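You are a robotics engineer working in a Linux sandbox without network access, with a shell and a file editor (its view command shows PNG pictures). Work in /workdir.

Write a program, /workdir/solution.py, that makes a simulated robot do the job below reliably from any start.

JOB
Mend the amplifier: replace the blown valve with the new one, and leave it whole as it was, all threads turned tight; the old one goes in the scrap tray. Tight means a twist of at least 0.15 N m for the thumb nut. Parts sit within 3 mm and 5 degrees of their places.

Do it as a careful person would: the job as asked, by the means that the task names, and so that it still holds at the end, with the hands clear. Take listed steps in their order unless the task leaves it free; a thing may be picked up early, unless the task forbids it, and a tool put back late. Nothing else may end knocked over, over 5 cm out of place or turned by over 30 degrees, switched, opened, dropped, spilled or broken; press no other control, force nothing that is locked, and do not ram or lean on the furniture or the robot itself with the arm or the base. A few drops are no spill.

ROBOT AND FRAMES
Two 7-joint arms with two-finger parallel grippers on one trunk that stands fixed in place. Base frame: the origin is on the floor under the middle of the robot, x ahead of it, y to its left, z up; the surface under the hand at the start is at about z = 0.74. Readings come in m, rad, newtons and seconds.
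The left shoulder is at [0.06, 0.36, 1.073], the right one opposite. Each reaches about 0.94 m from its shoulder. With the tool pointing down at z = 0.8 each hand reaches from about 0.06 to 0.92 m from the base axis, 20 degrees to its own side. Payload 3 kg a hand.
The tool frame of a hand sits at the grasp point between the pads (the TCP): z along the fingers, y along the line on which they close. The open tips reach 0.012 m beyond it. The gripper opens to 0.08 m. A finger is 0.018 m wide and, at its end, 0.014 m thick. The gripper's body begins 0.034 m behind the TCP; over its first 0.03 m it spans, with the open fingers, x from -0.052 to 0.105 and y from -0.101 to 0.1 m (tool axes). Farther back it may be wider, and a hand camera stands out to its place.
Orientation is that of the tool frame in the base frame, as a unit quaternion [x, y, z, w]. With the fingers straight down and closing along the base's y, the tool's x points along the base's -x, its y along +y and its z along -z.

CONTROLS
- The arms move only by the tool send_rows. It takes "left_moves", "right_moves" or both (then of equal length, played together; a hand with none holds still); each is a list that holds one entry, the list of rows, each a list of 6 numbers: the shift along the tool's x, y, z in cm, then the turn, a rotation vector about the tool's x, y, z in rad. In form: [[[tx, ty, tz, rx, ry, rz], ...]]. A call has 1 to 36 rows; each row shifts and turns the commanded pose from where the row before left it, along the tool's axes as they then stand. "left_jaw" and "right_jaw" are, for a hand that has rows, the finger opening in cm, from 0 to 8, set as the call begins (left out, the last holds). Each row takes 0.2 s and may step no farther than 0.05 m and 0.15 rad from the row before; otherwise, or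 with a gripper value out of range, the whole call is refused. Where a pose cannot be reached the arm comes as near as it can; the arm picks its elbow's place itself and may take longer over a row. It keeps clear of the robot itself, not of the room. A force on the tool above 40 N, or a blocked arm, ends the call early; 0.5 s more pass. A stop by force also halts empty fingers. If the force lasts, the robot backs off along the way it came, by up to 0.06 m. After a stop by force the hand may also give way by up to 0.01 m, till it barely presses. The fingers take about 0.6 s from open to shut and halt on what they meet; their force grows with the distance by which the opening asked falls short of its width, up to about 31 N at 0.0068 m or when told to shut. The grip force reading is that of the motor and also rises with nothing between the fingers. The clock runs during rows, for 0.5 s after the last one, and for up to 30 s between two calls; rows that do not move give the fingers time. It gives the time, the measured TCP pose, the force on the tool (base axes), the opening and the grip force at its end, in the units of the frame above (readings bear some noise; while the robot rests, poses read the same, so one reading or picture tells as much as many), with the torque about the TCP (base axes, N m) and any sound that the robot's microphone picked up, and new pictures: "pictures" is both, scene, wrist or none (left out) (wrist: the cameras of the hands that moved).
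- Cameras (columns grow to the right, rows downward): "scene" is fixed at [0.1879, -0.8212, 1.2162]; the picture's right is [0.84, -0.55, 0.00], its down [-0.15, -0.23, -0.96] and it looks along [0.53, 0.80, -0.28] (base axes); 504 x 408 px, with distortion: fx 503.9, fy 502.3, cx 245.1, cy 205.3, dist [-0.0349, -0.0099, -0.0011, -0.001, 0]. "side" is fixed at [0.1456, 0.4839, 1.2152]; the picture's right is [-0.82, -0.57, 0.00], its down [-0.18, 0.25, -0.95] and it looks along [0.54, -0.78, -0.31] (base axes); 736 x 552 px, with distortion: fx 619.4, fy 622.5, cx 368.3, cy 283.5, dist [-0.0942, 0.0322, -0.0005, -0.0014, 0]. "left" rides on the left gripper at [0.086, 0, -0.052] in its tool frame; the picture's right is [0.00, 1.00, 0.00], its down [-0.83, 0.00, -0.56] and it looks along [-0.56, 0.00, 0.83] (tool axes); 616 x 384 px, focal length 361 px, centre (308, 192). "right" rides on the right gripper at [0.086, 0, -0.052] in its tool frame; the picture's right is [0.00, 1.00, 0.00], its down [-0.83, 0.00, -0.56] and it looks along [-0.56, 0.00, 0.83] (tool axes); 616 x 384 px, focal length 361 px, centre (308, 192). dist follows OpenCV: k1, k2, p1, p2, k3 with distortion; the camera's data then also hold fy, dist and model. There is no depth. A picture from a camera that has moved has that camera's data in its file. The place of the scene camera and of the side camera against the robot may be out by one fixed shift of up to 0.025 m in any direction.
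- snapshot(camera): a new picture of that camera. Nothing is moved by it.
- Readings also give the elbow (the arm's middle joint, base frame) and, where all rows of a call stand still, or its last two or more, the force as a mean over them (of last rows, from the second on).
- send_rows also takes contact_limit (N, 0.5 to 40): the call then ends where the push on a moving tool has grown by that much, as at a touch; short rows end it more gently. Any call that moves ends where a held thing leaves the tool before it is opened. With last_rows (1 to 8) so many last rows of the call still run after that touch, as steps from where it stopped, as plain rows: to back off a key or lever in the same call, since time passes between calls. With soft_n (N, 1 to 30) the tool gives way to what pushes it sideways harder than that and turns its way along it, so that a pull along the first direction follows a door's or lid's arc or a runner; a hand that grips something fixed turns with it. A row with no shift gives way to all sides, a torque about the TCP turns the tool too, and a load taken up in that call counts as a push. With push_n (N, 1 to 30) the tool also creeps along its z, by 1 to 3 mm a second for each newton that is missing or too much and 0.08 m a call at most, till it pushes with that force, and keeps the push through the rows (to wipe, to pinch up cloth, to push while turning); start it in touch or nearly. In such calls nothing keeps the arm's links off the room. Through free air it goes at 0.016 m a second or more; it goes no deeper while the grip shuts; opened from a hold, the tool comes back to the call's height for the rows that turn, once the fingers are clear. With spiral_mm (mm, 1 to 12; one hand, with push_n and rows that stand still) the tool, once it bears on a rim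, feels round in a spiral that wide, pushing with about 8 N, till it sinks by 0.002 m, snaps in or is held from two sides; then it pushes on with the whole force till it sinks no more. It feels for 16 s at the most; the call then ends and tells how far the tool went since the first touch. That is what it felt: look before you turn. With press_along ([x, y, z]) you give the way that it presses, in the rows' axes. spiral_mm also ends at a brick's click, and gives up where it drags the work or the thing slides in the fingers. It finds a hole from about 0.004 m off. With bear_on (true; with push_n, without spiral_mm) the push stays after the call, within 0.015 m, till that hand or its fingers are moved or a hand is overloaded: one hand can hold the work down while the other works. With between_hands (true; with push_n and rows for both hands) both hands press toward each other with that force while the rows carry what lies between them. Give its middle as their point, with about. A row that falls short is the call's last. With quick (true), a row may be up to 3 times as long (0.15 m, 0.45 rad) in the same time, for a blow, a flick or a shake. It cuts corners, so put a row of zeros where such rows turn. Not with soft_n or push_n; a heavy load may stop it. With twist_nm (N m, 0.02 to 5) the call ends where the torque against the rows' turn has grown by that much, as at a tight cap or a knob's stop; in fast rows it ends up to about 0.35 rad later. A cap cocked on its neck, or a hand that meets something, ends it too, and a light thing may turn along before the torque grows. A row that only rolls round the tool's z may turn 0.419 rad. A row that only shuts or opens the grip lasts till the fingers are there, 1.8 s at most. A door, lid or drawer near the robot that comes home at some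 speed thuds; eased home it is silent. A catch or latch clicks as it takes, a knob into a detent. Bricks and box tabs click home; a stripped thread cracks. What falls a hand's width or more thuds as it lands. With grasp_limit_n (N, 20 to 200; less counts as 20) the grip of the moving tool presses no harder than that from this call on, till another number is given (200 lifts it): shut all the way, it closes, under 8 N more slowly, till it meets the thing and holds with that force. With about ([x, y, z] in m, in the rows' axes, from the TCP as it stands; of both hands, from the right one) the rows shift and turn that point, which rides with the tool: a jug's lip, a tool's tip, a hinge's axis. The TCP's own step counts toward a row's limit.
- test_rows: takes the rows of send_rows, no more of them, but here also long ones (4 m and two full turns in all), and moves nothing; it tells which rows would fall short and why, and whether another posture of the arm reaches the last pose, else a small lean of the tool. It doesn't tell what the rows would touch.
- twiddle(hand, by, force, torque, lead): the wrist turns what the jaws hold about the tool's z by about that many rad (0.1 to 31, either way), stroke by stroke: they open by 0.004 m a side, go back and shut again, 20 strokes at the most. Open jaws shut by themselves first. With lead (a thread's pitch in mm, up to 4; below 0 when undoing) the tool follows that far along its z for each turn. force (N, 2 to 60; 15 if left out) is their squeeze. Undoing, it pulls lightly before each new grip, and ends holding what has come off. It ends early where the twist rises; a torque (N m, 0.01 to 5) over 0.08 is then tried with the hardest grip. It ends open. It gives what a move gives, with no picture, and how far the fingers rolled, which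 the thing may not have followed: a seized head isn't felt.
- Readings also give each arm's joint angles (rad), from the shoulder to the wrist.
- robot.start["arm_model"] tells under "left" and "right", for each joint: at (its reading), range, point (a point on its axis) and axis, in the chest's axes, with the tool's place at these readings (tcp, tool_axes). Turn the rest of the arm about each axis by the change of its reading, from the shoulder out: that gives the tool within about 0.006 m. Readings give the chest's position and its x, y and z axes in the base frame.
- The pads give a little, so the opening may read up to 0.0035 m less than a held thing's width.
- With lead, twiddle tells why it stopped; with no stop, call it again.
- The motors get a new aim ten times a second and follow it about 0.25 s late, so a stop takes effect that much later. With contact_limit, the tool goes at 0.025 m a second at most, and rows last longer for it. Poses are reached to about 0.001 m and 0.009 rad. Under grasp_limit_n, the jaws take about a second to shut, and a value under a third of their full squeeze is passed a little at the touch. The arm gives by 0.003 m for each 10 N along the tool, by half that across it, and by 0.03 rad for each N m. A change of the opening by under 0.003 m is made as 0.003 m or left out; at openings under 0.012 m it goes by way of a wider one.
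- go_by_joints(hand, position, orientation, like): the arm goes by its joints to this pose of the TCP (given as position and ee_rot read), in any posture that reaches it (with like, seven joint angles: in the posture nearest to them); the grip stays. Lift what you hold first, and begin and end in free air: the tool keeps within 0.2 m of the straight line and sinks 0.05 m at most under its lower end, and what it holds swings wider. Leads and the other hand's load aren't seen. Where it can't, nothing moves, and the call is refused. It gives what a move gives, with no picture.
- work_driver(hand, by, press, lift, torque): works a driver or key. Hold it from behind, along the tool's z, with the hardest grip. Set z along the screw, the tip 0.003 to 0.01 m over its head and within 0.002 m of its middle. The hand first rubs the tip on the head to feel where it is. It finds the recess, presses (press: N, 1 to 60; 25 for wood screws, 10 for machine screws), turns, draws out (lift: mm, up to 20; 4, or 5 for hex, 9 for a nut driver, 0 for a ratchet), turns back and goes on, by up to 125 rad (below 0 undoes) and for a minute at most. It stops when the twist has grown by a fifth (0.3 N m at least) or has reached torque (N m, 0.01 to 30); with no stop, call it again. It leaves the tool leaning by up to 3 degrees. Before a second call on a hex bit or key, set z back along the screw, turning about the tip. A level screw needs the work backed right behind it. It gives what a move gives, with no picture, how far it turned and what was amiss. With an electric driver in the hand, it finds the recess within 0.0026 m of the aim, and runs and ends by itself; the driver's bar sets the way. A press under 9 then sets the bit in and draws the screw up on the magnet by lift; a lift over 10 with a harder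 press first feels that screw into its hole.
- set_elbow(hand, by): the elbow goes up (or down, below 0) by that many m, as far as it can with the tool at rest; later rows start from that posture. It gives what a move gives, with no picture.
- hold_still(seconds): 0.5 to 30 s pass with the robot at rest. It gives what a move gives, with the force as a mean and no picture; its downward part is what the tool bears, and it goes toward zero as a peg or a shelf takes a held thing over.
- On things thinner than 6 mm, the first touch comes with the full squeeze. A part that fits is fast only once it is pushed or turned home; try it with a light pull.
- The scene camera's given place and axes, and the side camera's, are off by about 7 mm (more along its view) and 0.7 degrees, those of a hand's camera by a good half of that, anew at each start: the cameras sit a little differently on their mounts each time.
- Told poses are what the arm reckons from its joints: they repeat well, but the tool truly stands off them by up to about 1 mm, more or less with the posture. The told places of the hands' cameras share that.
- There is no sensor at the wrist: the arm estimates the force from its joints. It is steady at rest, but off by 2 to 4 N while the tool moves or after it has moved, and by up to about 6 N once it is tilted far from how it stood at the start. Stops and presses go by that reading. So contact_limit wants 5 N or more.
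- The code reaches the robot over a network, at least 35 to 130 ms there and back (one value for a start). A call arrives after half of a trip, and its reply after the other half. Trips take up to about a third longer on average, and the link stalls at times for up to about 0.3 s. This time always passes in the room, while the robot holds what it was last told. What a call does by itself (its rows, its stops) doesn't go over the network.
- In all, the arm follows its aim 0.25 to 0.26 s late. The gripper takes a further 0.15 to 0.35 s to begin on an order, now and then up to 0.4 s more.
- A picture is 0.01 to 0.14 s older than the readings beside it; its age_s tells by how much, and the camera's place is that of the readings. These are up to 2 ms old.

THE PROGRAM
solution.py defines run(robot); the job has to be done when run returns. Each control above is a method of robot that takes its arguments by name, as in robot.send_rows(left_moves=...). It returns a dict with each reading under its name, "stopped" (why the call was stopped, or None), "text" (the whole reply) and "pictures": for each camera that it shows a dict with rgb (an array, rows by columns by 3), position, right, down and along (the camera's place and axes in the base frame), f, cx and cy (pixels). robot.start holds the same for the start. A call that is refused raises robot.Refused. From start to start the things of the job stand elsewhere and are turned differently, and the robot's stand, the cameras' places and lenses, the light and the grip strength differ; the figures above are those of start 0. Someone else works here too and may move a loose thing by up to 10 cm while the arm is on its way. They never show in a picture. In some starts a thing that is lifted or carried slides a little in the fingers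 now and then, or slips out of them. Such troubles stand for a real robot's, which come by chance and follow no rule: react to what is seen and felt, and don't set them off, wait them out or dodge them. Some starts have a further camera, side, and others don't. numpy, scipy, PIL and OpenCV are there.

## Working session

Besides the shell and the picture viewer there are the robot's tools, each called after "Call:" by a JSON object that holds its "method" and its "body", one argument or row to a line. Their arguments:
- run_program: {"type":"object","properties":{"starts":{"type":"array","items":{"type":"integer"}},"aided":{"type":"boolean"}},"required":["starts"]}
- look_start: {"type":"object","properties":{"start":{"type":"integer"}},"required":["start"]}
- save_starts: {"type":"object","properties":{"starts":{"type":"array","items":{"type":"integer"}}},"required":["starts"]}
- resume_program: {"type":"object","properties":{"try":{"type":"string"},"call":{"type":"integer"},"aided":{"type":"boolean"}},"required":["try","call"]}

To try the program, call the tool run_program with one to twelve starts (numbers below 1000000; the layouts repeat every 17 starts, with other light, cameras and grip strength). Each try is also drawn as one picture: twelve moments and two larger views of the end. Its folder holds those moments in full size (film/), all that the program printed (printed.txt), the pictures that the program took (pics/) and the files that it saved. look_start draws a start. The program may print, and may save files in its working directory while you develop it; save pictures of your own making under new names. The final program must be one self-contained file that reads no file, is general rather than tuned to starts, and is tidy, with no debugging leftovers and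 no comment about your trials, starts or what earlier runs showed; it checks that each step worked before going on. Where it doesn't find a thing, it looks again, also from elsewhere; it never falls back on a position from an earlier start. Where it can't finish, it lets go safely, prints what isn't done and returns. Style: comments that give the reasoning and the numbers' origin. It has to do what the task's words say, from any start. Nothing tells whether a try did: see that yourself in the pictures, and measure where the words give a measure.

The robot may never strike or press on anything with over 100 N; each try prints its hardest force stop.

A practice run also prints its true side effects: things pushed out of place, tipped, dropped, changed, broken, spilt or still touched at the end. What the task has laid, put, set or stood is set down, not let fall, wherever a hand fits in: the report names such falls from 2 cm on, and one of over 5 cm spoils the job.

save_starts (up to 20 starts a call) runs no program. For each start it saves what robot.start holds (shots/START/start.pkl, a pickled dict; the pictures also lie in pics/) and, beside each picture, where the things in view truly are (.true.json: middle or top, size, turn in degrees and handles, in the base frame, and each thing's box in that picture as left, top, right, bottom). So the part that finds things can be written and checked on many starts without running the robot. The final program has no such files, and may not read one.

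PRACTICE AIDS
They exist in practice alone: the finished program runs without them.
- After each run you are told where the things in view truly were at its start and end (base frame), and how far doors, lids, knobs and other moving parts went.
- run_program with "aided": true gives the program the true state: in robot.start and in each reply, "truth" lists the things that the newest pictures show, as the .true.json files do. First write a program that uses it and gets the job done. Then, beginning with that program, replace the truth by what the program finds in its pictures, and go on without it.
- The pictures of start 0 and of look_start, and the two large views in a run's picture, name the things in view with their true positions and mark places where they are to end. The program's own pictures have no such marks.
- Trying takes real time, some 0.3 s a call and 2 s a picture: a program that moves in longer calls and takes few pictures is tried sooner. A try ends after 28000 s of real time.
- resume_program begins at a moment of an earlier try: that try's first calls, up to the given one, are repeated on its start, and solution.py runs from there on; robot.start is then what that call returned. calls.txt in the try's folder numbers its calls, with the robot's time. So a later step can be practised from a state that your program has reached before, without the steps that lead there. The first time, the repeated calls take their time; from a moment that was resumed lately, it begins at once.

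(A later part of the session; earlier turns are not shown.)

View /workdir/v/o.png

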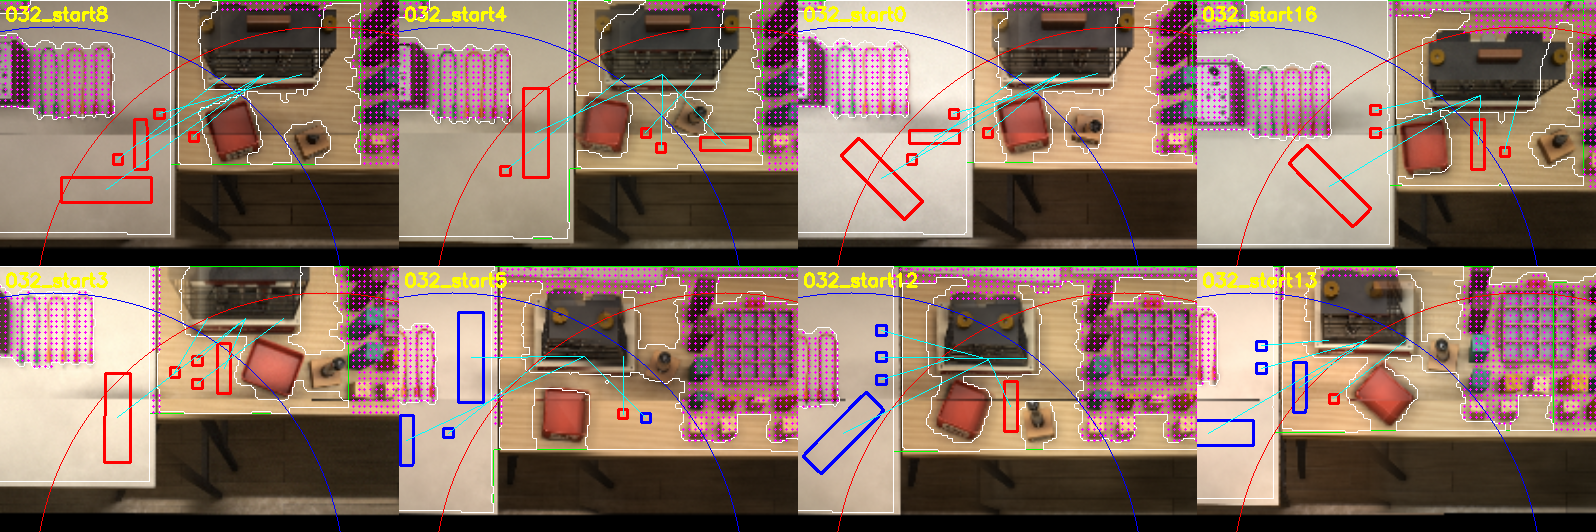

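```bash
cd /workdir && wc -l main.py && sed -n 1,420p main.py
```

```text
1685 main.py
"""Replace an amplifier's blown valve, in the order that its leaflet gives.

Off come the two cage nuts, the cage, the retainer's nut and the retainer; the valve with the white
top is laid in the scrap tray; the spare goes in with its mark to the front; all goes back on.
Lengths are in m, angles in rad. The parts' sizes are their own; every place is found in pictures.
"""
import contextlib
import functools
import itertools
import math

import cv2
import numpy as np
from scipy.optimize import least_squares
from scipy.spatial import KDTree
from scipy.spatial.transform import Rotation

PI = math.pi
UP = np.array([0.0, 0.0, 1.0])
DOWN = np.diag([-1.0, 1.0, -1.0])  # the tool's axes with the fingers down, closing along y
CAMERA = np.array([0.086, 0, -0.052])  # in the tool's frame

# The amplifier. Its frame lies on the bench under the middle of the cage, its front towards -x.
BENCH = 0.74
FRONT = -0.041
CHASSIS_TOP = 0.050
CAGE_TOP = 0.175
RETAINER_SEAT = 0.140
VALVE_SEAT = 0.0515  # where the spigot of a seated valve ends
STUD_Y = 0.101
SOCKET_Y = 0.045
THREAD = 0.006  # six turns of thread, under 4 mm of plain tip
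PITCH = 0.001
TRAY_FLOOR = 0.004
SPARE_FOOT = BENCH + 0.008  # the spigot hangs in the holder's hole

NEAR, REACH = 0.33, 0.77  # level distances from a shoulder, fingers down, with 3 cm in hand
ELBOW_HEIGHT = 1.35  # with the upper arm about upright
WRIST_MIDDLE = -0.785  # of the last joint's range
STROKE = 4.7  # leaves that joint 0.5 rad at either end
TRIES = 6  # for each step


class Trouble(Exception):
    """A step did not work out."""


class Slipped(Exception):
    """The part is no longer between the fingers."""


# ---------------------------------------------------------------------------- geometry

def turn(vector):
    return Rotation.from_rotvec(vector).as_matrix()


def rz(angle):
    return turn([0, 0, angle])


def wrap(angle, period=2 * PI):
    return (angle + period / 2) % period - period / 2


def at(xy, z):
    return np.array([xy[0], xy[1], z], float)


def apart(a, b):
    """Level distance."""
    return math.hypot(a[0] - b[0], a[1] - b[1])


def ramp(x, zero, one):
    return np.clip((x - zero) / (one - zero), 0, 1).astype(np.float32)


class Pose:
    """A place and a set of axes; called on points, it takes them into the outer frame."""

    def __init__(self, p=(0, 0, 0), R=np.eye(3)):
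        self.p, self.R = np.array(p, float), R

    def __call__(self, points):
        return self.p + np.asarray(points) @ self.R.T

    def __matmul__(self, other):
        return Pose(self(other.p), self.R @ other.R)

    def inv(self):
        return Pose(-self.R.T @ self.p, self.R.T)

    def nudged(self, six):
        return self @ Pose(six[:3], turn(six[3:]))

    def ahead(self, distance):
        return self @ Pose((0, 0, distance))

    def shifted(self, way):
        return Pose(self.p + way, self.R)

    def raised(self, height):
        return self.shifted(height * UP)

    def level(self, z):
        return Pose(at(self.p, z), self.R)

    def turned(self, angle):
        return Pose(self.p, rz(angle) @ self.R)

    def turn_to(self, other):
        return Rotation.from_matrix(self.R.T @ other.R).as_rotvec()

    @property
    def yaw(self):
        return math.atan2(-self.R[0, 1], self.R[1, 1])

    @property
    def tilt(self):
        return math.acos(min(1.0, abs(self.R[2, 2])))


def tool(p, yaw, lean=0.0):
    """At yaw 0 the camera is on the robot's side; a lean lifts the camera's side."""
    return Pose(p, rz(yaw) @ turn([0, lean, 0]) @ DOWN)


def watching(target, yaw, distance, slant=0.59):
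    """The upright tool pose whose camera sees the target this far off the plumb line (0.59: its axis)."""
    pose = tool((0, 0, 0), yaw)
    sight = np.array([-math.sin(slant), 0, math.cos(slant)])
    return Pose(target - pose(CAMERA + distance * sight), pose.R)


def outline(width, length, r=0.0, centre=(0, 0), step=0.002):
    """Evenly spaced points round a rectangle with corners of radius r."""
    points = []
    for k, (sx, sy) in enumerate(((1, 1), (-1, 1), (-1, -1), (1, -1))):
        a = (k + np.linspace(0, 1, 16)) * PI / 2
        points += zip(sx * (width / 2 - r) + r * np.cos(a), sy * (length / 2 - r) + r * np.sin(a))
    points = np.array(points + points[:1])
    run = np.r_[0, np.cumsum(np.linalg.norm(np.diff(points, axis=0), axis=1))]
    n = 4 * round(run[-1] / step / 4)
    return np.stack([np.interp((np.arange(n) + 0.5) * run[-1] / n, run, c) for c in points.T], 1) + centre


def circle(diameter, centre=(0, 0), step=0.002):
    return outline(diameter, diameter, diameter / 2, centre, step)


def block(width, length, top, centre=(0, 0)):
    """Points that fill an upright block, 1 cm apart, for keeping the gripper off it."""
    axes = [np.linspace(a, b, 1 + math.ceil((b - a) / 0.01))
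            for a, b in ((-width / 2, width / 2), (-length / 2, length / 2), (0, top))]
    return np.stack(np.meshgrid(*axes), -1).reshape(-1, 3) + at(centre, 0)


# ---------------------------------------------------------------------------- seeing

class View:
    """A hand camera's picture, with the camera's place put right by its measured mounting error."""

    def __init__(self, picture, mount):
        self.rgb = picture["rgb"].astype(np.float32)
        self.told = Pose(picture["position"], np.array([picture[k] for k in ("right", "down", "along")]).T)
        self.camera = self.told.nudged(mount)
        self.f, self.centre = picture["f"], np.array([picture["cx"], picture["cy"]])
        # Ratios of the channels do not change with the light's strength.
        logs = np.log(cv2.GaussianBlur(self.rgb, (0, 0), 1) + 3)
        self.rg, self.gb = logs[..., 0] - logs[..., 1], logs[..., 1] - logs[..., 2]
        self.light = np.exp(logs[..., 1])
        self.usable = np.ones_like(self.light)

    def hide(self, points):
        """Leave out the part of the picture that a thing with these corners covers."""
        hull = cv2.convexHull(np.round(self.project(points)).astype(np.int32))
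        cv2.fillConvexPoly(self.usable, hull, 0)

    def project(self, points):
        q = (np.asarray(points) - self.camera.p) @ self.camera.R
        return self.centre + self.f * q[..., :2] / np.maximum(q[..., 2:], 1e-3)

    def sample(self, image, pixels):
        grid = np.asarray(pixels, np.float32)
        if grid.ndim == 2:
            return self.sample(image, grid[None])[0]
        return cv2.remap(image, grid[..., 0], grid[..., 1], cv2.INTER_LINEAR)


def brass(view):
    """Brass has far less blue than green (log ratio near 1.1; the wooden bench has 0.35)."""
    return ramp(view.gb - 0.5 * view.rg, 0.22, 0.4)


def red(view):
    return ramp(view.rg - view.gb, 0.1, 0.3)


def dark_grey(view):
    return ramp(view.light, 160, 110) * ramp(view.rg + view.gb, 0.6, 0.4)


def beech(view):
    return ramp(view.rg, 0.15, 0.27) * ramp(view.rg, 0.65, 0.55) * ramp(view.gb, 0.8, 0.6) * ramp(view.light, 35, 55)


class Face:
    """The flat top of a thing: its outline and holes at a height over its foot, and its colour."""

    def __init__(self, height, colour, period, cell, *loops, edges=None, proof=0.55):
        self.height, self.colour, self.period, self.cell, self.loops = height, colour, period, cell, loops
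        self.proof = proof  # the support from which a find is believed
        self.edges = edges or (lambda eye: (self.points, self.tangents))  # as seen from a place
        xy = np.vstack(loops)
        along = np.vstack([np.roll(loop, -1, 0) - np.roll(loop, 1, 0) for loop in loops])
        self.points = np.c_[xy, np.full(len(xy), height)]
        self.tangents = np.c_[along / np.linalg.norm(along, axis=1, keepdims=True), np.zeros(len(xy))]
        self.radius = np.linalg.norm(xy, axis=1).max()

    def kernels(self, yaw):
        """Templates for the colour within and for the edges' direction (as doubled angles)."""
        k, R = math.ceil(self.radius / self.cell) + 1, rz(yaw)[:2, :2]
        inside, cos, sin = np.zeros((3, 2 * k + 1, 2 * k + 1), np.float32)
        cv2.fillPoly(inside, [np.round(loop @ R.T / self.cell + k)[:, ::-1].astype(np.int32) for loop in self.loops], 1)
        cells = tuple(np.round(self.points[:, :2] @ R.T / self.cell + k).astype(int).T)
        a = 2 * (np.arctan2(self.tangents[:, 1], self.tangents[:, 0]) + yaw)
        np.add.at(cos, cells, -np.cos(a) / len(a))
        np.add.at(sin, cells, -np.sin(a) / len(a))
        return inside / inside.sum(), cos, sin


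def rim(diameter, z, eye=None):
    """The points and tangents of a level circle, or only of its part that faces the eye."""
    a = np.linspace(0, 2 * PI, round(3000 * diameter), endpoint=False)
    if eye is not None:
        a = math.atan2(eye[1], eye[0]) + np.linspace(-1.2, 1.2, 25)
    out = np.stack([np.cos(a), np.sin(a), 0 * a], 1)
    return diameter / 2 * out + z * UP, np.cross(UP, out)


def joined(*edges):
    return tuple(np.vstack(x) for x in zip(*edges))


# A nut is a knurled head 10 mm thick on a boss 4 mm high; one that has fallen may lie boss up.
HEAD, BOSS, HOLE = 0.0246, 0.014, 0.0064
NUT = Face(0.014, brass, 0, 0.001, circle(HEAD, step=0.001), circle(HOLE, step=0.001),
           edges=lambda eye: joined(rim(HEAD, 0.014), rim(HOLE, 0.014), rim(HEAD, 0.004, eye)))
UPTURNED = Face(0.010, brass, 0, 0.001, circle(HEAD, step=0.001),
                edges=lambda eye: joined(rim(HEAD, 0.010), rim(HOLE, 0.014), rim(BOSS, 0.014), rim(HEAD, 0, eye)))
# Any two long parallel edges bear out two thirds of the cage's or the retainer's outline.
CAGE = Face(0.125, dark_grey, PI, 0.003, outline(0.066, 0.236, step=0.003),
            *(circle(0.007, (0, y)) for y in (-STUD_Y, STUD_Y)), proof=0.72)
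RETAINER = Face(0.008, red, PI, 0.002, outline(0.034, 0.132), circle(0.007),
                *(circle(0.023, (0, y)) for y in (-SOCKET_Y, SOCKET_Y)), proof=0.65)
TRAY = Face(0.035, red, PI, 0.003, outline(0.13, 0.11, 0.012, step=0.003), proof=0.4)  # seen past a load
HOLDER = Face(0.022, beech, PI / 2, 0.002, outline(0.07, 0.07, 0.002))
DOME = np.array([0, 0, 0.078])  # the middle of a valve's top, which is a half ball
GLASS_R, BASE_R = 0.0143, 0.016


def valve_edges(eye):
    """What stands out of a valve whose glass is clear: its base with a lip, a mica disc, and its top."""
    towards = math.atan2(eye[1], eye[0])
    rims = (BASE_R - 0.0003, 0.0148), (BASE_R, 0.0338), (GLASS_R, 0.0745), (GLASS_R, DOME[2])
    parts = [rim(2 * r, z, eye) for r, z in rims]
    graze = math.acos(min(1.0, BASE_R / max(apart(eye, DOME), 1e-6)))
    for a in (towards - graze, towards + graze):
        side = [[BASE_R * math.cos(a), BASE_R * math.sin(a), z] for z in np.linspace(0.017, 0.034, 12)]
        parts.append((np.array(side), np.tile(UP, (12, 1))))
    sight = (DOME - eye) / np.linalg.norm(DOME - eye)
    across = np.cross(sight, UP)
    across /= np.linalg.norm(across)
    a = np.linspace(0, PI, 36)[:, None]
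    out = across * np.cos(a) + np.cross(across, sight) * np.sin(a)
    return joined(*parts, (DOME + GLASS_R * out, np.cross(sight, out)))


def held_cage_edges(eye):
    """From the hand only the plate's long sides show, and the foot of the handle's near end."""
    x = np.linspace(-0.004, 0.004, 16)
    end = np.stack([x, np.full(16, math.copysign(0.033, eye[1])), np.full(16, CAGE.height)], 1)
    near = (CAGE.points[:, 1] * np.sign(eye[1]) > -0.005) & (abs(CAGE.points[:, 1]) < 0.075)
    return np.vstack([CAGE.points[near], end]), np.vstack([CAGE.tangents[near], np.tile([1.0, 0, 0], (16, 1))])


def nearest_edges(view, points, tangents, reach):
    """For each point of a model, the plainest edge within reach pixels across it."""
    pixels = view.project(points)
    along = view.project(points + 1e-4 * tangents) - pixels
    along /= np.linalg.norm(along, axis=1, keepdims=True) + 1e-12
    normal = along[:, ::-1] * [1, -1]
    steps = np.arange(-reach - 1.5, reach + 1.6, 0.5)
    line = pixels[:, None] + steps[:, None] * normal[:, None]
    profile = sum(view.sample(view.rgb, line + k * along[:, None]) for k in (-1, 0, 1)) / 3
    slope = np.linalg.norm(profile[:, 4:] - profile[:, :-4], axis=2)
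    steps, before, peak, after = steps[3:-3], slope[:, :-2], slope[:, 1:-1], slope[:, 2:]
    peak = peak * (peak >= before) * (peak > after)
    best = np.arange(len(peak)), np.argmax(peak * np.exp(-0.5 * (steps / reach) ** 2), 1)
    before, peak, after = before[best], peak[best], after[best]
    offset = steps[best[1]] + 0.25 * np.clip((before - after) / np.minimum(before - 2 * peak + after, -1e-6), -1, 1)
    seen = np.minimum(view.sample(view.usable, line[:, 0]), view.sample(view.usable, line[:, -1])) > 0.99
    # Steps of under 3 grey levels are grain; from 20 on an edge is beyond doubt.
    return pixels + offset[:, None] * normal, normal, seen * ramp(peak, 3, 20), seen


def fit(views, edges, frame, play, local=Pose(), reaches=(5, 3, 2)):
    """Lay a model's edges on the pictures' by shifting and turning its frame.

    play says how far each of the six motions is to be expected (0: not at all). The pose that
    is returned has support: the share of its edge points that the picture bears out.
    """
    play = np.array(play, float)
    basis = np.diag(play)[play > 0]
    x = np.zeros(len(basis))
    for reach in reaches:
        pose = frame.nudged(x @ basis) @ local
        models = [(view, *edges(pose.inv()(view.camera.p))) for view in views]
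        matches = [nearest_edges(view, pose(points), tangents @ pose.R.T, reach) for view, points, tangents in models]
        pixels, normal, weight, seen = map(np.concatenate, zip(*matches))

        def miss(x):
            moved = frame.nudged(x @ basis) @ local
            return ((np.vstack([view.project(moved(points)) for view, points, _ in models]) - pixels) * normal).sum(1)

        error = miss(x)
        J = np.stack([(miss(x + 1e-3 * d) - error) * 1e3 for d in np.eye(len(x))], 1)
        for _ in range(4):
            w = weight / (1 + (error / (0.3 * reach)) ** 2)
            step = -np.linalg.solve(J.T * w @ J + np.eye(len(x)), J.T * w @ error + x)
            x, error = x + step, error + J @ step
    pose = frame.nudged(x @ basis) @ local
    pose.support = (weight * (abs(error) < 1.2)).sum() / max(seen.sum(), 0.5 * len(seen))
    return pose


def search(view, face, centre, radius, count=4):
    """Poses of a face whose thing stands at centre's height within radius of it, the best first.

    The picture is redrawn as seen from straight above at the face's height, where the face has
    its true size and shape from whatever side the camera looks.
    """
    n = round((radius + face.radius) / face.cell) + 3
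    axis = np.arange(-n, n + 1) * face.cell
    X, Y = np.meshgrid(axis + centre[0], axis + centre[1], indexing="ij")
    pixels = view.project(np.stack([X, Y, np.full_like(X, centre[2] + face.height)], -1))
    seen = cv2.erode(view.sample(view.usable, pixels), np.ones((3, 3)))
    top = cv2.GaussianBlur(view.sample(view.rgb, pixels), (0, 0), 0.8)
    gx, gy = cv2.Sobel(top, -1, 0, 1) / 4, cv2.Sobel(top, -1, 1, 0) / 4
    xx, yy, xy = (gx * gx).sum(2), (gy * gy).sum(2), (gx * gy).sum(2)
    weight = seen / (xx + yy + 14 ** 2)  # all edges well over 14 grey levels count alike
    maps = view.sample(face.colour(view), pixels) * seen, (xx - yy) * weight, 2 * xy * weight
    best, yaws = np.zeros((2, *seen.shape))
    for yaw in np.arange(0, face.period, 1.5 * face.cell / face.radius) if face.period else [0]:
        kernels = face.kernels(yaw)
        colour, cos, sin, shown = (cv2.filter2D(m, -1, k, borderType=cv2.BORDER_CONSTANT)
                                   for m, k in zip((*maps, seen), (*kernels, kernels[0])))
        score = colour * (cos + sin) / np.maximum(shown, 0.65) ** 2  # a third may be out of sight
        yaws[score > best] = yaw
        best = np.maximum(best, score)
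    best[np.hypot(X - centre[0], Y - centre[1]) > radius] = 0
    found = []
    for _ in range(count):
        i = np.unravel_index(best.argmax(), best.shape)
        if best[i] < (0.25 if face.period else 0.4):  # the large things are often partly hidden
            break
        pose = fit([view], face.edges, Pose((X[i], Y[i], centre[2]), rz(yaws[i])),
                   (0.01, 0.01, 0, 0, 0, 0.1 * bool(face.period)))
        pose.score, pose.face = best[i], face
        if pose.support > 0.5:
            found.append(pose)
        best[np.hypot(X - X[i], Y - Y[i]) < face.radius] = 0
    return found


def search_oblong(view, face, was, radius, slide=0.096):
    """The pose of an oblong face within radius of where it was, or None.

    Three quarters of a long outline still fit when it is shifted along its length, so places up to
    slide farther off must fit worse. From close by too little may show for the search, but enough
    for the edges.
    """
    found = search(view, face, was.p, radius + slide)
    found += [fit([view], face.edges, was @ Pose((0, y, 0)), (0.002, 0.002, 0, 0, 0, 0.02), reaches=(8, 5, 3, 2))
              for y in np.arange(-slide, slide + 0.004, 0.008)]
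    best = max(found, key=lambda pose: pose.support - min(2 * apart(pose.p, was.p), 0.08))
    if best.support < face.proof or apart(best.p, was.p) > radius:
        return None
    return Pose(best.p, rz(was.yaw + wrap(best.yaw - was.yaw, PI)))  # a half turn looks the same


def on_front(y, z):
    """A grid of points on the amplifier's front, which bears a dark red panel in a pale frame."""
    return np.array([(FRONT, a, b) for a in y for b in z])


# Points on the panel's upper half, which shows over the tray, and round it; crowded at its ends.
PANEL = on_front([-0.121, -0.115, *np.linspace(-0.11, 0.11, 7), 0.115, 0.121], (0.024, 0.04))
FRAME = np.vstack([on_front(np.linspace(-0.12, 0.12, 9), [0.049]),
                   on_front((-0.137, -0.13, 0.13, 0.137), (0.024, 0.04))])


def panel_edges(_eye):
    """The panel's upper edge, and the sides of the chassis' top as far back as the cage's middle."""
    sides = [(x, y, CHASSIS_TOP) for x in np.linspace(FRONT + 0.004, 0, 10) for y in (-0.134, 0.134)]
    upper = on_front(np.linspace(-0.12, 0.12, 30), [0.043])
    return np.vstack([upper, sides]), np.repeat(np.eye(3)[[1, 0]], (len(upper), len(sides)), 0)


def search_panel(views, was):
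    """The amplifier's frame by its panel, within 0.12 m and 30 degrees of where it was, or None."""
    colours = [red(view) for view in views]
    shifts = np.array(list(itertools.product(np.arange(-0.12, 0.121, 0.003), repeat=2))) @ np.eye(3)[:2]

    def redness(points):
        moved = points + shifts[:, None]
        return np.mean([view.sample(colour, view.project(moved)) for view, colour in zip(views, colours)], (0, 2))

    guesses = []
```

```bash
cd /workdir && sed -n 420,860p main.py
```

```text
    guesses = []
    for pose in map(was.turned, np.radians(np.arange(-30, 31, 2))):
        score = redness(pose(PANEL)) - redness(pose(FRAME))
        guesses.append((score.max(), Pose(pose.p + shifts[score.argmax()], pose.R)))
    score, guess = max(guesses, key=lambda g: g[0])
    for view in views:  # with redness stressed, the chassis' edge 3 pixels off is not taken for the panel's
        view.rgb = np.dstack([view.rgb, 400 * ramp(view.rg - view.gb, 0, 0.6)])
    pose = fit(views, panel_edges, guess, (0.005, 0.005, 0, 0, 0, 0.05), reaches=(6, 4, 3, 2))
    pose.score = score
    return pose if score > 0.4 and pose.support > 0.65 else None


def dome_light(view, valve):
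    """The middling brightness of a valve's top; a mirror's few highlights do not count."""
    spots = np.vstack([circle(d) for d in (0.006, 0.012, 0.018)])
    return float(np.median(view.sample(view.light, view.project(valve(DOME) + spots @ view.camera.R.T[:2]))))


def upright_valve(view, guess):
    return fit([view], valve_edges, guess, (0.005, 0.005, 0, 0, 0, 0), reaches=(8, 5, 3, 2))


def search_spare(view, centre, radius):
    """Holders in which a valve with a dark top stands."""
    found = []
    for holder in search(view, HOLDER, at(centre, BENCH), radius, count=8):
        valve = upright_valve(view, holder.level(SPARE_FOOT))
        wood = np.median(view.sample(view.light, view.project(holder(HOLDER.points * [0.85, 0.85, 1]))))
        if valve.support > 0.5 and apart(valve.p, holder.p) < 0.008 and dome_light(view, valve) < 0.7 * wood:
            valve.score = holder.score * valve.support
            found.append(valve)
    return sorted(found, key=lambda pose: -pose.score)


def mark_yaw(view, valve):
    """The valve's yaw by the white stripe on its base (0: stripe towards -x), or None."""
    eye = view.camera.p - valve.p
    a = math.atan2(eye[1], eye[0]) + np.radians(np.arange(-75, 76))
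    ring = valve.p + BASE_R * np.stack([np.cos(a), np.sin(a), 0 * a], 1)
    rings = [ring + z * UP for z in (0.018, 0.021, 0.024, 0.027)]
    # The stripe, 14 degrees wide, runs up the whole base, which a glint does not.
    light = np.min(view.sample(view.light, view.project(np.array(rings))), 0)
    flank = np.maximum(light[:-30], light[30:])
    i = int(np.argmax((light[15:-15] + 5) / (flank + 5)))
    if light[i + 15] + 5 < 1.2 * (flank[i] + 5):
        return None
    weight = np.maximum(light[i:i + 31] - (light[i + 15] + flank[i]) / 2, 0)
    return wrap(float(weight @ a[i:i + 31] / weight.sum()) + PI)


def bare_bench(view, X, Y):
    """Which cells of the bench's plane lie in a wide, even, bright stretch with nothing on it."""
    image = cv2.GaussianBlur(view.rgb, (0, 0), 2)  # wide enough to wipe out the wood's grain
    logs, grey = np.log(image + 25), image.mean(2)
    slope = np.sqrt((cv2.Sobel(logs, -1, 1, 0) ** 2 + cv2.Sobel(logs, -1, 0, 1) ** 2).max(2)) / 8
    even = (slope < 0.022) & (grey > 0.4 * np.percentile(grey, 80))  # the floor is far darker
    even = cv2.erode(even * view.usable, np.ones((3, 3)))
    cells = view.sample(even, view.project(np.stack([X, Y, np.full_like(X, BENCH)], -1))) > 0.99
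    cells = cv2.morphologyEx(cells.astype(np.uint8), cv2.MORPH_OPEN, np.ones((4, 4), np.uint8))
    _, labels, stats, _ = cv2.connectedComponentsWithStats(cells, connectivity=4)
    wide = stats[:, cv2.CC_STAT_AREA] * (X[1, 0] - X[0, 0]) ** 2 > 0.008  # more than a loose thing's top
    return wide[labels] & (labels > 0)


# ---------------------------------------------------------------------------- moving

# The gripper as boxes in the tool's frame: its body, the camera and the plug opposite, and the wrist.
GRIPPER = np.array([[(-0.028, -0.102, -0.10), (0.028, 0.102, -0.034)],
                    [(-0.052, -0.025, -0.11), (0.105, 0.025, -0.036)],
                    [(-0.050, -0.050, -0.28), (0.050, 0.050, -0.100)]])


class Hand:
    """One arm: straight moves to absolute poses, moves till touch, and its camera."""

    def __init__(self, robot, readings, name):
        self.robot, self.readings, self.name = robot, readings, name
        self.side = 1 if name == "left" else -1
        self.shoulder = (0.06, 0.36 * self.side)
        self.rest = tool((0.3, 0.62 * self.side, 1.15), 0)
        self.aim = self.pose  # rows count from the commanded pose, so it is kept track of
        self.mount = np.zeros(6)  # the camera's error on its mount
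        self.amp = None  # the amplifier's frame as this arm reckons it
        self.panel = None  # where this camera sees the panel in that frame
        self.load = None

    def read(self, key):
        return self.readings[f"{self.name}_{key}"]

    @property
    def pose(self):
        return Pose(self.read("position"), Rotation.from_quat(self.read("ee_rot")).as_matrix())

    def call(self, control, **arguments):
        reply = getattr(self.robot, control)(**arguments)
        self.readings.update(reply)
        return reply

    def look(self, past_load=True):
        view = View(self.call("snapshot", camera=self.name)["pictures"][self.name], self.mount)
        half = self.read("opening") / 2
        for side in (1, -1):
            finger = itertools.product((-0.012, 0.012), (side * (half - 0.001), side * (half + 0.026)), (-0.03, 0.013))
            view.hide(self.pose(list(finger)))
        if self.load and past_load:
            view.hide((self.pose @ self.load.held)(self.load.solid))
        return view

    def distance(self, p):
        return apart(p, self.shoulder)

    def reaches(self, p):
        return NEAR - 0.03 < self.distance(p) < REACH + 0.03

    def bearing(self, p):
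        return math.atan2(p[1] - self.shoulder[1], p[0] - self.shoulder[0])

    def easy_yaw(self, p):
        """The tool's yaw at which the last joint stands in its middle."""
        return self.bearing(p) + self.side * WRIST_MIDDLE

    def send(self, rows, jaw=None, free=False, **options):
        """Play rows; free says that nothing is touched, so the measured pose tells the aim."""
        if jaw is not None:
            options[f"{self.name}_jaw"] = 100 * jaw
        for first in range(0, len(rows), 36):
            batch, start = np.array(rows[first:first + 36], float), self.aim
            for row in batch:
                self.aim = self.aim.nudged(row * [0.01, 0.01, 0.01, 1, 1, 1])
            reply = self.call("send_rows", **{f"{self.name}_moves": [batch.tolist()]}, **options)
            pose, way = self.pose, self.aim.p - start.p
            if "row's line" in (reply["stopped"] or "") and way @ way > 1e-12:
                self.aim = Pose(start.p + way * (way @ (pose.p - start.p)) / (way @ way), self.aim.R)
            elif reply["stopped"] or "push_n" in options:
                self.aim = pose
            elif free:  # small differences are mostly the joints' friction, large ones a row that fell short
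                shift, twist = self.aim.inv()(pose.p), self.aim.turn_to(pose)
                self.aim = self.aim.nudged(np.r_[shift * (1 if np.linalg.norm(shift) > 0.003 else 0.4),
                                                 twist * (1 if np.linalg.norm(twist) > 0.025 else 0.4)])
            if self.load and self.read("opening") < self.load.width - 0.005:
                part, self.load = self.load, None
                part.pose, part.lost = self.pose @ part.held, True
                raise Slipped(f"the {part.name} slipped out of the fingers")
            if reply["stopped"]:
                break
        return reply

    @staticmethod
    def line(start, goal, step):
        twist, way = start.turn_to(goal), goal.p - start.p
        n = max(1, math.ceil(max(np.linalg.norm(way) / step, np.linalg.norm(twist) / 0.145)))
        return [np.r_[100 * way @ start.R @ turn(twist * i / n) / n, twist / n] for i in range(n)]

    @staticmethod
    def rolls(angle):
        n = math.ceil(abs(angle) / 0.41)
        return [[0, 0, 0, 0, 0, angle / n] for _ in range(n)]

    def routes(self, goal, step):
        """Ways to a pose; an upright tool may turn either way round, the wrist's easier way first."""
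        start, change = self.aim, wrap(goal.yaw - self.aim.yaw)
        if abs(change) < 0.3 or max(start.tilt, goal.tilt) > 0.3:
            yield self.line(start, goal, step)
        if max(start.tilt, goal.tilt) > 0.3:
            return
        swing = self.easy_yaw(goal.p) - self.easy_yaw(start.p)
        wrist = self.read("joint angles")[6] - WRIST_MIDDLE
        most = min(2.5, 0.14 * np.linalg.norm(goal.p - start.p) / step)
        for angle in sorted(change + 2 * PI * np.arange(-1, 2), key=lambda a: abs(wrist + self.side * (a - swing)))[:2]:
            rest = angle - np.clip(angle, -most, most)
            yield self.rolls(-rest) + self.line(start @ Pose(R=rz(-rest)), goal, step)
            yield self.line(start, goal @ Pose(R=rz(rest)), step) + self.rolls(-rest)

    def in_reach(self, rows):
        rows = np.array(rows[:36], float).tolist()
        return "every row is in reach" in self.robot.test_rows(**{f"{self.name}_moves": [rows]})["text"]

    def route(self, goal, step=0.045):
        return next((rows for rows in self.routes(goal, step) if len(rows) < 3 or self.in_reach(rows)), None)

    def swing(self, goal):
        """Go by the joints, into the posture that has the elbow straight up.

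        Along rows the elbow drifts till a joint meets its end, and the arm's errors drift with it.
        """
        wrist = WRIST_MIDDLE + self.side * wrap(goal.yaw - self.easy_yaw(goal.p))
        with contextlib.suppress(self.robot.Refused):  # rows may still get there
            self.call("go_by_joints", hand=self.name, position=goal.p.tolist(),
                      orientation=Rotation.from_matrix(goal.R).as_quat().tolist(),
                      like=[-self.side * self.bearing(goal.p), 0.2, 0, 1.8, 0, 1.5, wrist])
            self.aim = self.pose

    def move(self, goal, step=0.045, jaw=None, exact=False):
        """Go through free air and make sure of arriving; exact takes out the last half millimetre."""
        stopped = self.send(self.route(goal, step) or next(self.routes(goal, step)), jaw, free=True)["stopped"]
        for _ in range(3):
            off, askew = np.linalg.norm(goal.p - self.pose.p), np.linalg.norm(self.pose.turn_to(goal))
            there = off < (0.0005 if exact else 0.003) and askew < (0.005 if exact else 0.03)
            if there or stopped or np.linalg.norm(self.read("ft_force")) > 15:  # the reading's error stays under 10 N
                break
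            if exact:
                self.aim = self.pose
            stopped = self.send(next(self.routes(goal, step)), free=True)["stopped"]
        if stopped or np.linalg.norm(goal.p - self.pose.p) > 0.004 or np.linalg.norm(self.pose.turn_to(goal)) > 0.05:
            raise Trouble(f"the {self.name} hand did not get to {goal.p.round(3)}: {stopped or 'out of reach'}")

    def travel(self, goal, jaw=None, exact=False, via=None):
        """Up, across over the tallest thing (the cage's handle, 0.2 m) with 2 cm to spare, and down.

        A load goes in straight lines where it can; a way by the joints may sag by 5 cm, so it starts higher.
        """
        safe = BENCH + 0.22 + (self.load.hang if self.load else 0.012)
        if apart(goal.p, self.aim.p) > 0.02 or np.linalg.norm(self.aim.turn_to(goal)) > 0.2:
            high, top = safe + 0.04, goal.level(max(safe, goal.p[2]))
            self.rise(safe if self.load else high)
            if via is not None:
                self.move(Pose(at(via, safe), self.aim.R))
            if not (self.load and self.route(top)):
                self.rise(high)
                self.swing(goal.level(max(high, goal.p[2])))
            self.move(top, jaw=jaw)
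            if goal.p[2] >= safe and not exact:
                return
        if goal.p[2] < self.aim.p[2] - 0.005 and goal.p[2] < safe:
            if self.lower(goal, step=0.01, limit=10) > 0.005:
                self.move(self.aim.level(safe), 0.02)
                raise Trouble(f"something is in the way at {goal.p.round(3)}")
        self.move(goal, 0.02, jaw, exact)

    def rise(self, z):
        if self.aim.p[2] < z - 0.004:
            self.move(self.aim.level(z), 0.03)

    def lower(self, goal, beyond=0.0, step=0.002, limit=6):
        """Go down to a pose, or by beyond past it, till a touch; tells how far above it that ends.

        The force reading wanders by some 4 N in motion, so an early stop is tried once more.
        """
        for _ in range(2):
            stopped = self.send(self.line(self.aim, goal.raised(-beyond), step), contact_limit=limit)["stopped"]
            if not stopped or self.pose.p[2] - goal.p[2] < 0.003:
                break
            self.send(self.line(self.aim, self.aim.raised(0.002), step))
        return self.pose.p[2] - goal.p[2]

    def shift(self, height):
        return self.send(self.line(self.aim, self.aim.raised(height), 0.002))

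    def push(self, force, seconds=2.0, **options):
        return self.send([[0] * 6] * round(seconds / 0.2), push_n=force, **options)

    def grip(self, opening):
        self.send([[0] * 6], opening)
        return self.read("opening")

    def clearance(self, pose, opening, points):
        """How far the gripper and the wrist stay from the points, at this pose and with the fingers this wide."""
        fingers = np.array([[(-0.01, y - 0.008, -0.034), (0.01, y + 0.008, 0.012)]
                            for y in (-opening / 2 - 0.008, opening / 2 + 0.008)])
        local, elbow = pose.inv()(points), pose.inv()(at(self.shoulder, ELBOW_HEIGHT))
        gaps = [np.linalg.norm(local - np.clip(local, low, high), axis=1) for low, high in [*GRIPPER, *fingers]]
        # The last joint but one is a drum that lies crosswise on the elbow's side (its place: from arm_model).
        x, y, z = (local @ rz(math.atan2(elbow[1], elbow[0])) - [0.088, 0, -0.207]).T
        gaps.append(np.hypot(np.maximum(np.hypot(x, z) - 0.052, 0), np.maximum(abs(y) - 0.12, 0)))
        return np.min(gaps, initial=1.0)


# ---------------------------------------------------------------------------- the job

class Part:
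    """A thing of the job: how it looks, how it is gripped, and where it is."""

    def __init__(self, name, face, solid, grip=0.0, width=0.0, yaws=(), edges=None, clear=0.025):
        self.name, self.face, self.solid = name, face, solid
        self.held_edges = edges
        self.width, self.jaw = width, width + 0.02
        self.grips = [tool((0, 0, grip), yaw) for yaw in yaws]  # the tool's poses against it
        self.top = solid[:, 2].max()
        self.hang = max(grip, 0.012)  # how far it, or the finger tips, reach below the TCP
        self.clear = clear  # the lift that frees it from its seat
        self.pose = None  # where it stands
        self.held = None  # its pose in the tool's frame
        self.seat = None  # where it belongs, in the amplifier's frame
        self.spot = None  # where it waits
        self.seated = False
        self.risen = 0.0  # how far up its thread a nut is
        self.lost = False

    @property
    def edges(self):
        """Those that show while it is held."""
        return self.held_edges or self.face.edges


def nut(name):
    part = Part(name, NUT, block(0.025, 0.025, 0.014), NUT.height, 0.024, np.arange(24) * PI / 12)
    part.jaw = 0.037  # narrow, for one that has come to lie close to something
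    return part


def valve(name):
    # The glass has flats 22.5 degrees apart; gripped across two of them it does not twist.
    # On a diagonal the gripper clears the studs, and no stud hides the valve from the camera.
    return Part(name, None, block(0.03, 0.03, 0.092), 0.075, 0.0275, np.radians([45, -45, 135, -135]), valve_edges)


# The chassis, the transformers behind the cage, and the three studs.
AMPLIFIER = np.vstack([block(0.158, 0.268, CHASSIS_TOP, (0.038, 0)), block(0.065, 0.18, 0.133, (0.077, 0)),
                       block(0.006, 0.006, 0.158), *(block(0.006, 0.006, 0.185, (0, y)) for y in (-STUD_Y, STUD_Y))])
CELL = 0.005  # of the bench's map


def least_under(field, solid, yaw):
    """For each cell of a map, its least value under a solid that stands there at this yaw."""
    foot = np.zeros((61, 61), np.uint8)
    foot[tuple(np.round(Pose(R=rz(yaw))(solid)[:, :2] / CELL).astype(int).T + 30)] = 1
    return cv2.erode(field.astype(np.float32), foot, borderValue=0)


class Job:
    def __init__(self, robot):
        # The last two come from a picture of which nothing can be made.
        self.failures = (Trouble, Slipped, robot.Refused, np.linalg.LinAlgError, cv2.error)
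        readings = dict(robot.start)
        self.hands = [Hand(robot, readings, name) for name in ("left", "right")]
        self.active = self.hands[0]
        self.cage_nuts = [nut("right cage nut"), nut("left cage nut")]
        self.retainer_nut = nut("retainer's nut")
        self.cage = Part("cage", CAGE, np.vstack([block(0.066, 0.236, 0.125), block(0.014, 0.066, 0.149)]),
                         0.140, 0.014, (PI / 2, -PI / 2), held_cage_edges, clear=0.145)
        self.retainer = Part("retainer", RETAINER, block(0.034, 0.132, 0.008), 0.0125, 0.034, (PI / 2, -PI / 2))
        self.old, self.good, self.spare = valve("blown valve"), valve("good valve"), valve("new valve")
        walls = [at(p, z) for p in np.vstack([outline(0.13, 0.11, step=0.007), outline(0.12, 0.1, 0.008, step=0.007)])
                 for z in np.linspace(0.005, TRAY.height, 4)]
        self.tray = Part("scrap tray", TRAY, np.vstack([block(0.13, 0.11, 0), walls]))
        self.holder = Part("valve holder", HOLDER, block(0.07, 0.07, HOLDER.height))
        self.nuts = [*self.cage_nuts, self.retainer_nut]
        self.parts = [*self.nuts, self.cage, self.retainer, self.old, self.good, self.spare, self.tray, self.holder]
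        for part, y, z in ((self.cage_nuts[0], -STUD_Y, CAGE_TOP), (self.cage_nuts[1], STUD_Y, CAGE_TOP),
                           (self.cage, 0, CHASSIS_TOP), (self.retainer, 0, RETAINER_SEAT),
                           (self.retainer_nut, 0, RETAINER_SEAT + RETAINER.height),
                           (self.old, -SOCKET_Y, VALVE_SEAT), (self.good, SOCKET_Y, VALVE_SEAT)):
            part.seat, part.seated = Pose((0, y, z)), True
        self.amp = None
        self.X, self.Y = np.meshgrid(np.arange(0.2, 0.9, CELL), np.arange(-0.7, 0.7, CELL), indexing="ij")
        self.bare = np.zeros(self.X.shape, bool)
        self.inland = None  # each cell's distance from the bench's edge
        self.clutter = np.zeros((0, 3))
        self.doubts = []  # what is not sure to be done, but does not keep the amplifier from being closed

    # -- hands

    def use(self, hand):
        """One hand works at a time; the other waits out at its side."""
        for other in self.hands:
            if other is not hand and apart(other.pose.p, other.rest.p) > 0.02:
                other.travel(other.rest)
        self.active = hand
        return hand

    def nearest(self, *places):
        """Of the hands whose camera has been measured, the one that has to stretch least."""
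        return min((hand for hand in self.hands if hand.amp), key=lambda hand: max(map(hand.distance, places)))

    def obstacles(self, *but):
        return np.vstack([self.amp(AMPLIFIER)] + [p.pose(p.solid) for p in self.parts if p.pose and p not in but])

    @staticmethod
    def grip_room(hand, grip, part, points):
        """The gripper's clearance in a grip from above; what lies under its tips is not in the way."""
        near = (points[:, 2] > grip.p[2] - 0.011) & (np.hypot(*(points - grip.p).T[:2]) < 0.2 + 0.2 * grip.tilt)
        return hand.clearance(grip, part.jaw, points[near])

    def choose_grip(self, hand, part, *poses):
        """The grip that is clear of things at these poses of the part, the first above all, and easy on the wrist."""
        known = self.obstacles(part)

        def merit(grip):
            grips = [pose @ grip for pose in poses]
            sure, unsure = ([min(0.012, self.grip_room(hand, g, part, points)) for g in grips]
                            for points in (known, self.clutter))
            strain = max(abs(wrap(g.yaw - hand.easy_yaw(g.p))) for g in grips)
            return 2 * (sure[0] + min(sure)) + 0.5 * min(unsure) - 0.001 * strain - 0.01 * (strain > 2.6)

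        return max(part.grips, key=merit)

    # -- the bench and the amplifier

    def survey(self):
        """Find the amplifier by its two cage nuts, the tray, the spare, and bare bench."""
        best = {}
        for places in (((0.58, 0.17), (0.28, 0.22)), ((0.48, 0.0), (0.66, 0.3)), ((0.45, 0.45), (0.68, 0.1))):
            for hand, (x, y) in itertools.product(self.hands, places):
                self.use(hand).travel(tool((x, y * hand.side, 1.17), 0), jaw=0.08)
                view = hand.look()
                self.bare |= bare_bench(view, self.X, self.Y)
                middle = at((x + 0.15, y * hand.side), BENCH)
                for key, found in (("amplifier", self.search_amp(view, middle, 0.35)),
                                   ("tray", [t for t in search(view, TRAY, middle, 0.35) if t.score > 0.55]),
                                   ("spare", search_spare(view, middle, 0.35))):
                    if found and (key not in best or found[0].score > best[key].score):
                        best[key] = found[0]
            if len(best) == 3:
                self.amp, self.tray.pose, self.spare.pose = best["amplifier"], best["tray"], best["spare"]
                self.holder.pose = self.spare.pose.level(BENCH)
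                return
        raise Trouble(f"of the amplifier, the tray and the spare, only these are to be seen: {sorted(best)}")

    @staticmethod
    def amp_frame(a, b):
        """From the two cage nuts; the front is the side that faces the robot."""
        a, b = sorted((a, b), key=lambda p: p[1])
        return Pose(at((a + b) / 2, BENCH), rz(math.atan2(a[0] - b[0], b[1] - a[1])))

    def search_amp(self, view, centre, radius):
        """Pairs of nuts that lie as far apart as the studs, on a dark plate; a red panel speaks for them."""
        found = []
        for a, b in itertools.combinations(search(view, NUT, at(centre, BENCH + CAGE_TOP), radius, count=8), 2):
            amp = self.amp_frame(a.p, b.p)
            plate = view.project(amp(np.c_[outline(0.03, 0.15), np.full(180, CAGE_TOP)]))
            amp.score = a.score + b.score + view.sample(red(view), view.project(amp(PANEL))).mean()
            if abs(apart(a.p, b.p) - 2 * STUD_Y) < 0.015 and view.sample(dark_grey(view), plate).mean() > 0.4:
                found.append(amp)
        return sorted(found, key=lambda pose: -pose.score)

    def calibrate(self, hand):
        """Measure how the camera sits on the hand, and with that where the studs are.

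        The camera is some 4 mm and 0.4 degrees off its told place, more along its view, and a
        nut's hole forgives 1 mm. Seen with the hand rolled to all sides, a nut stays put only
        with the true mounting.
        """
        top = BENCH + CAGE_TOP + NUT.height
        tops = np.array([at(self.amp(part.seat.p), top) for part in self.cage_nuts])
        sightings = []

        def misses(x):
            out = [x[:6] / [0.003, 0.003, 0.008, 0.006, 0.006, 0.006], [(apart(x[6:], x[8:]) - 2 * STUD_Y) / 0.0005]]
            for view, i, pixel in sightings:
                view.camera = view.told.nudged(x[:6])
                out.append((view.project(at(x[6 + 2 * i:], top)) - pixel) / 0.5)
```

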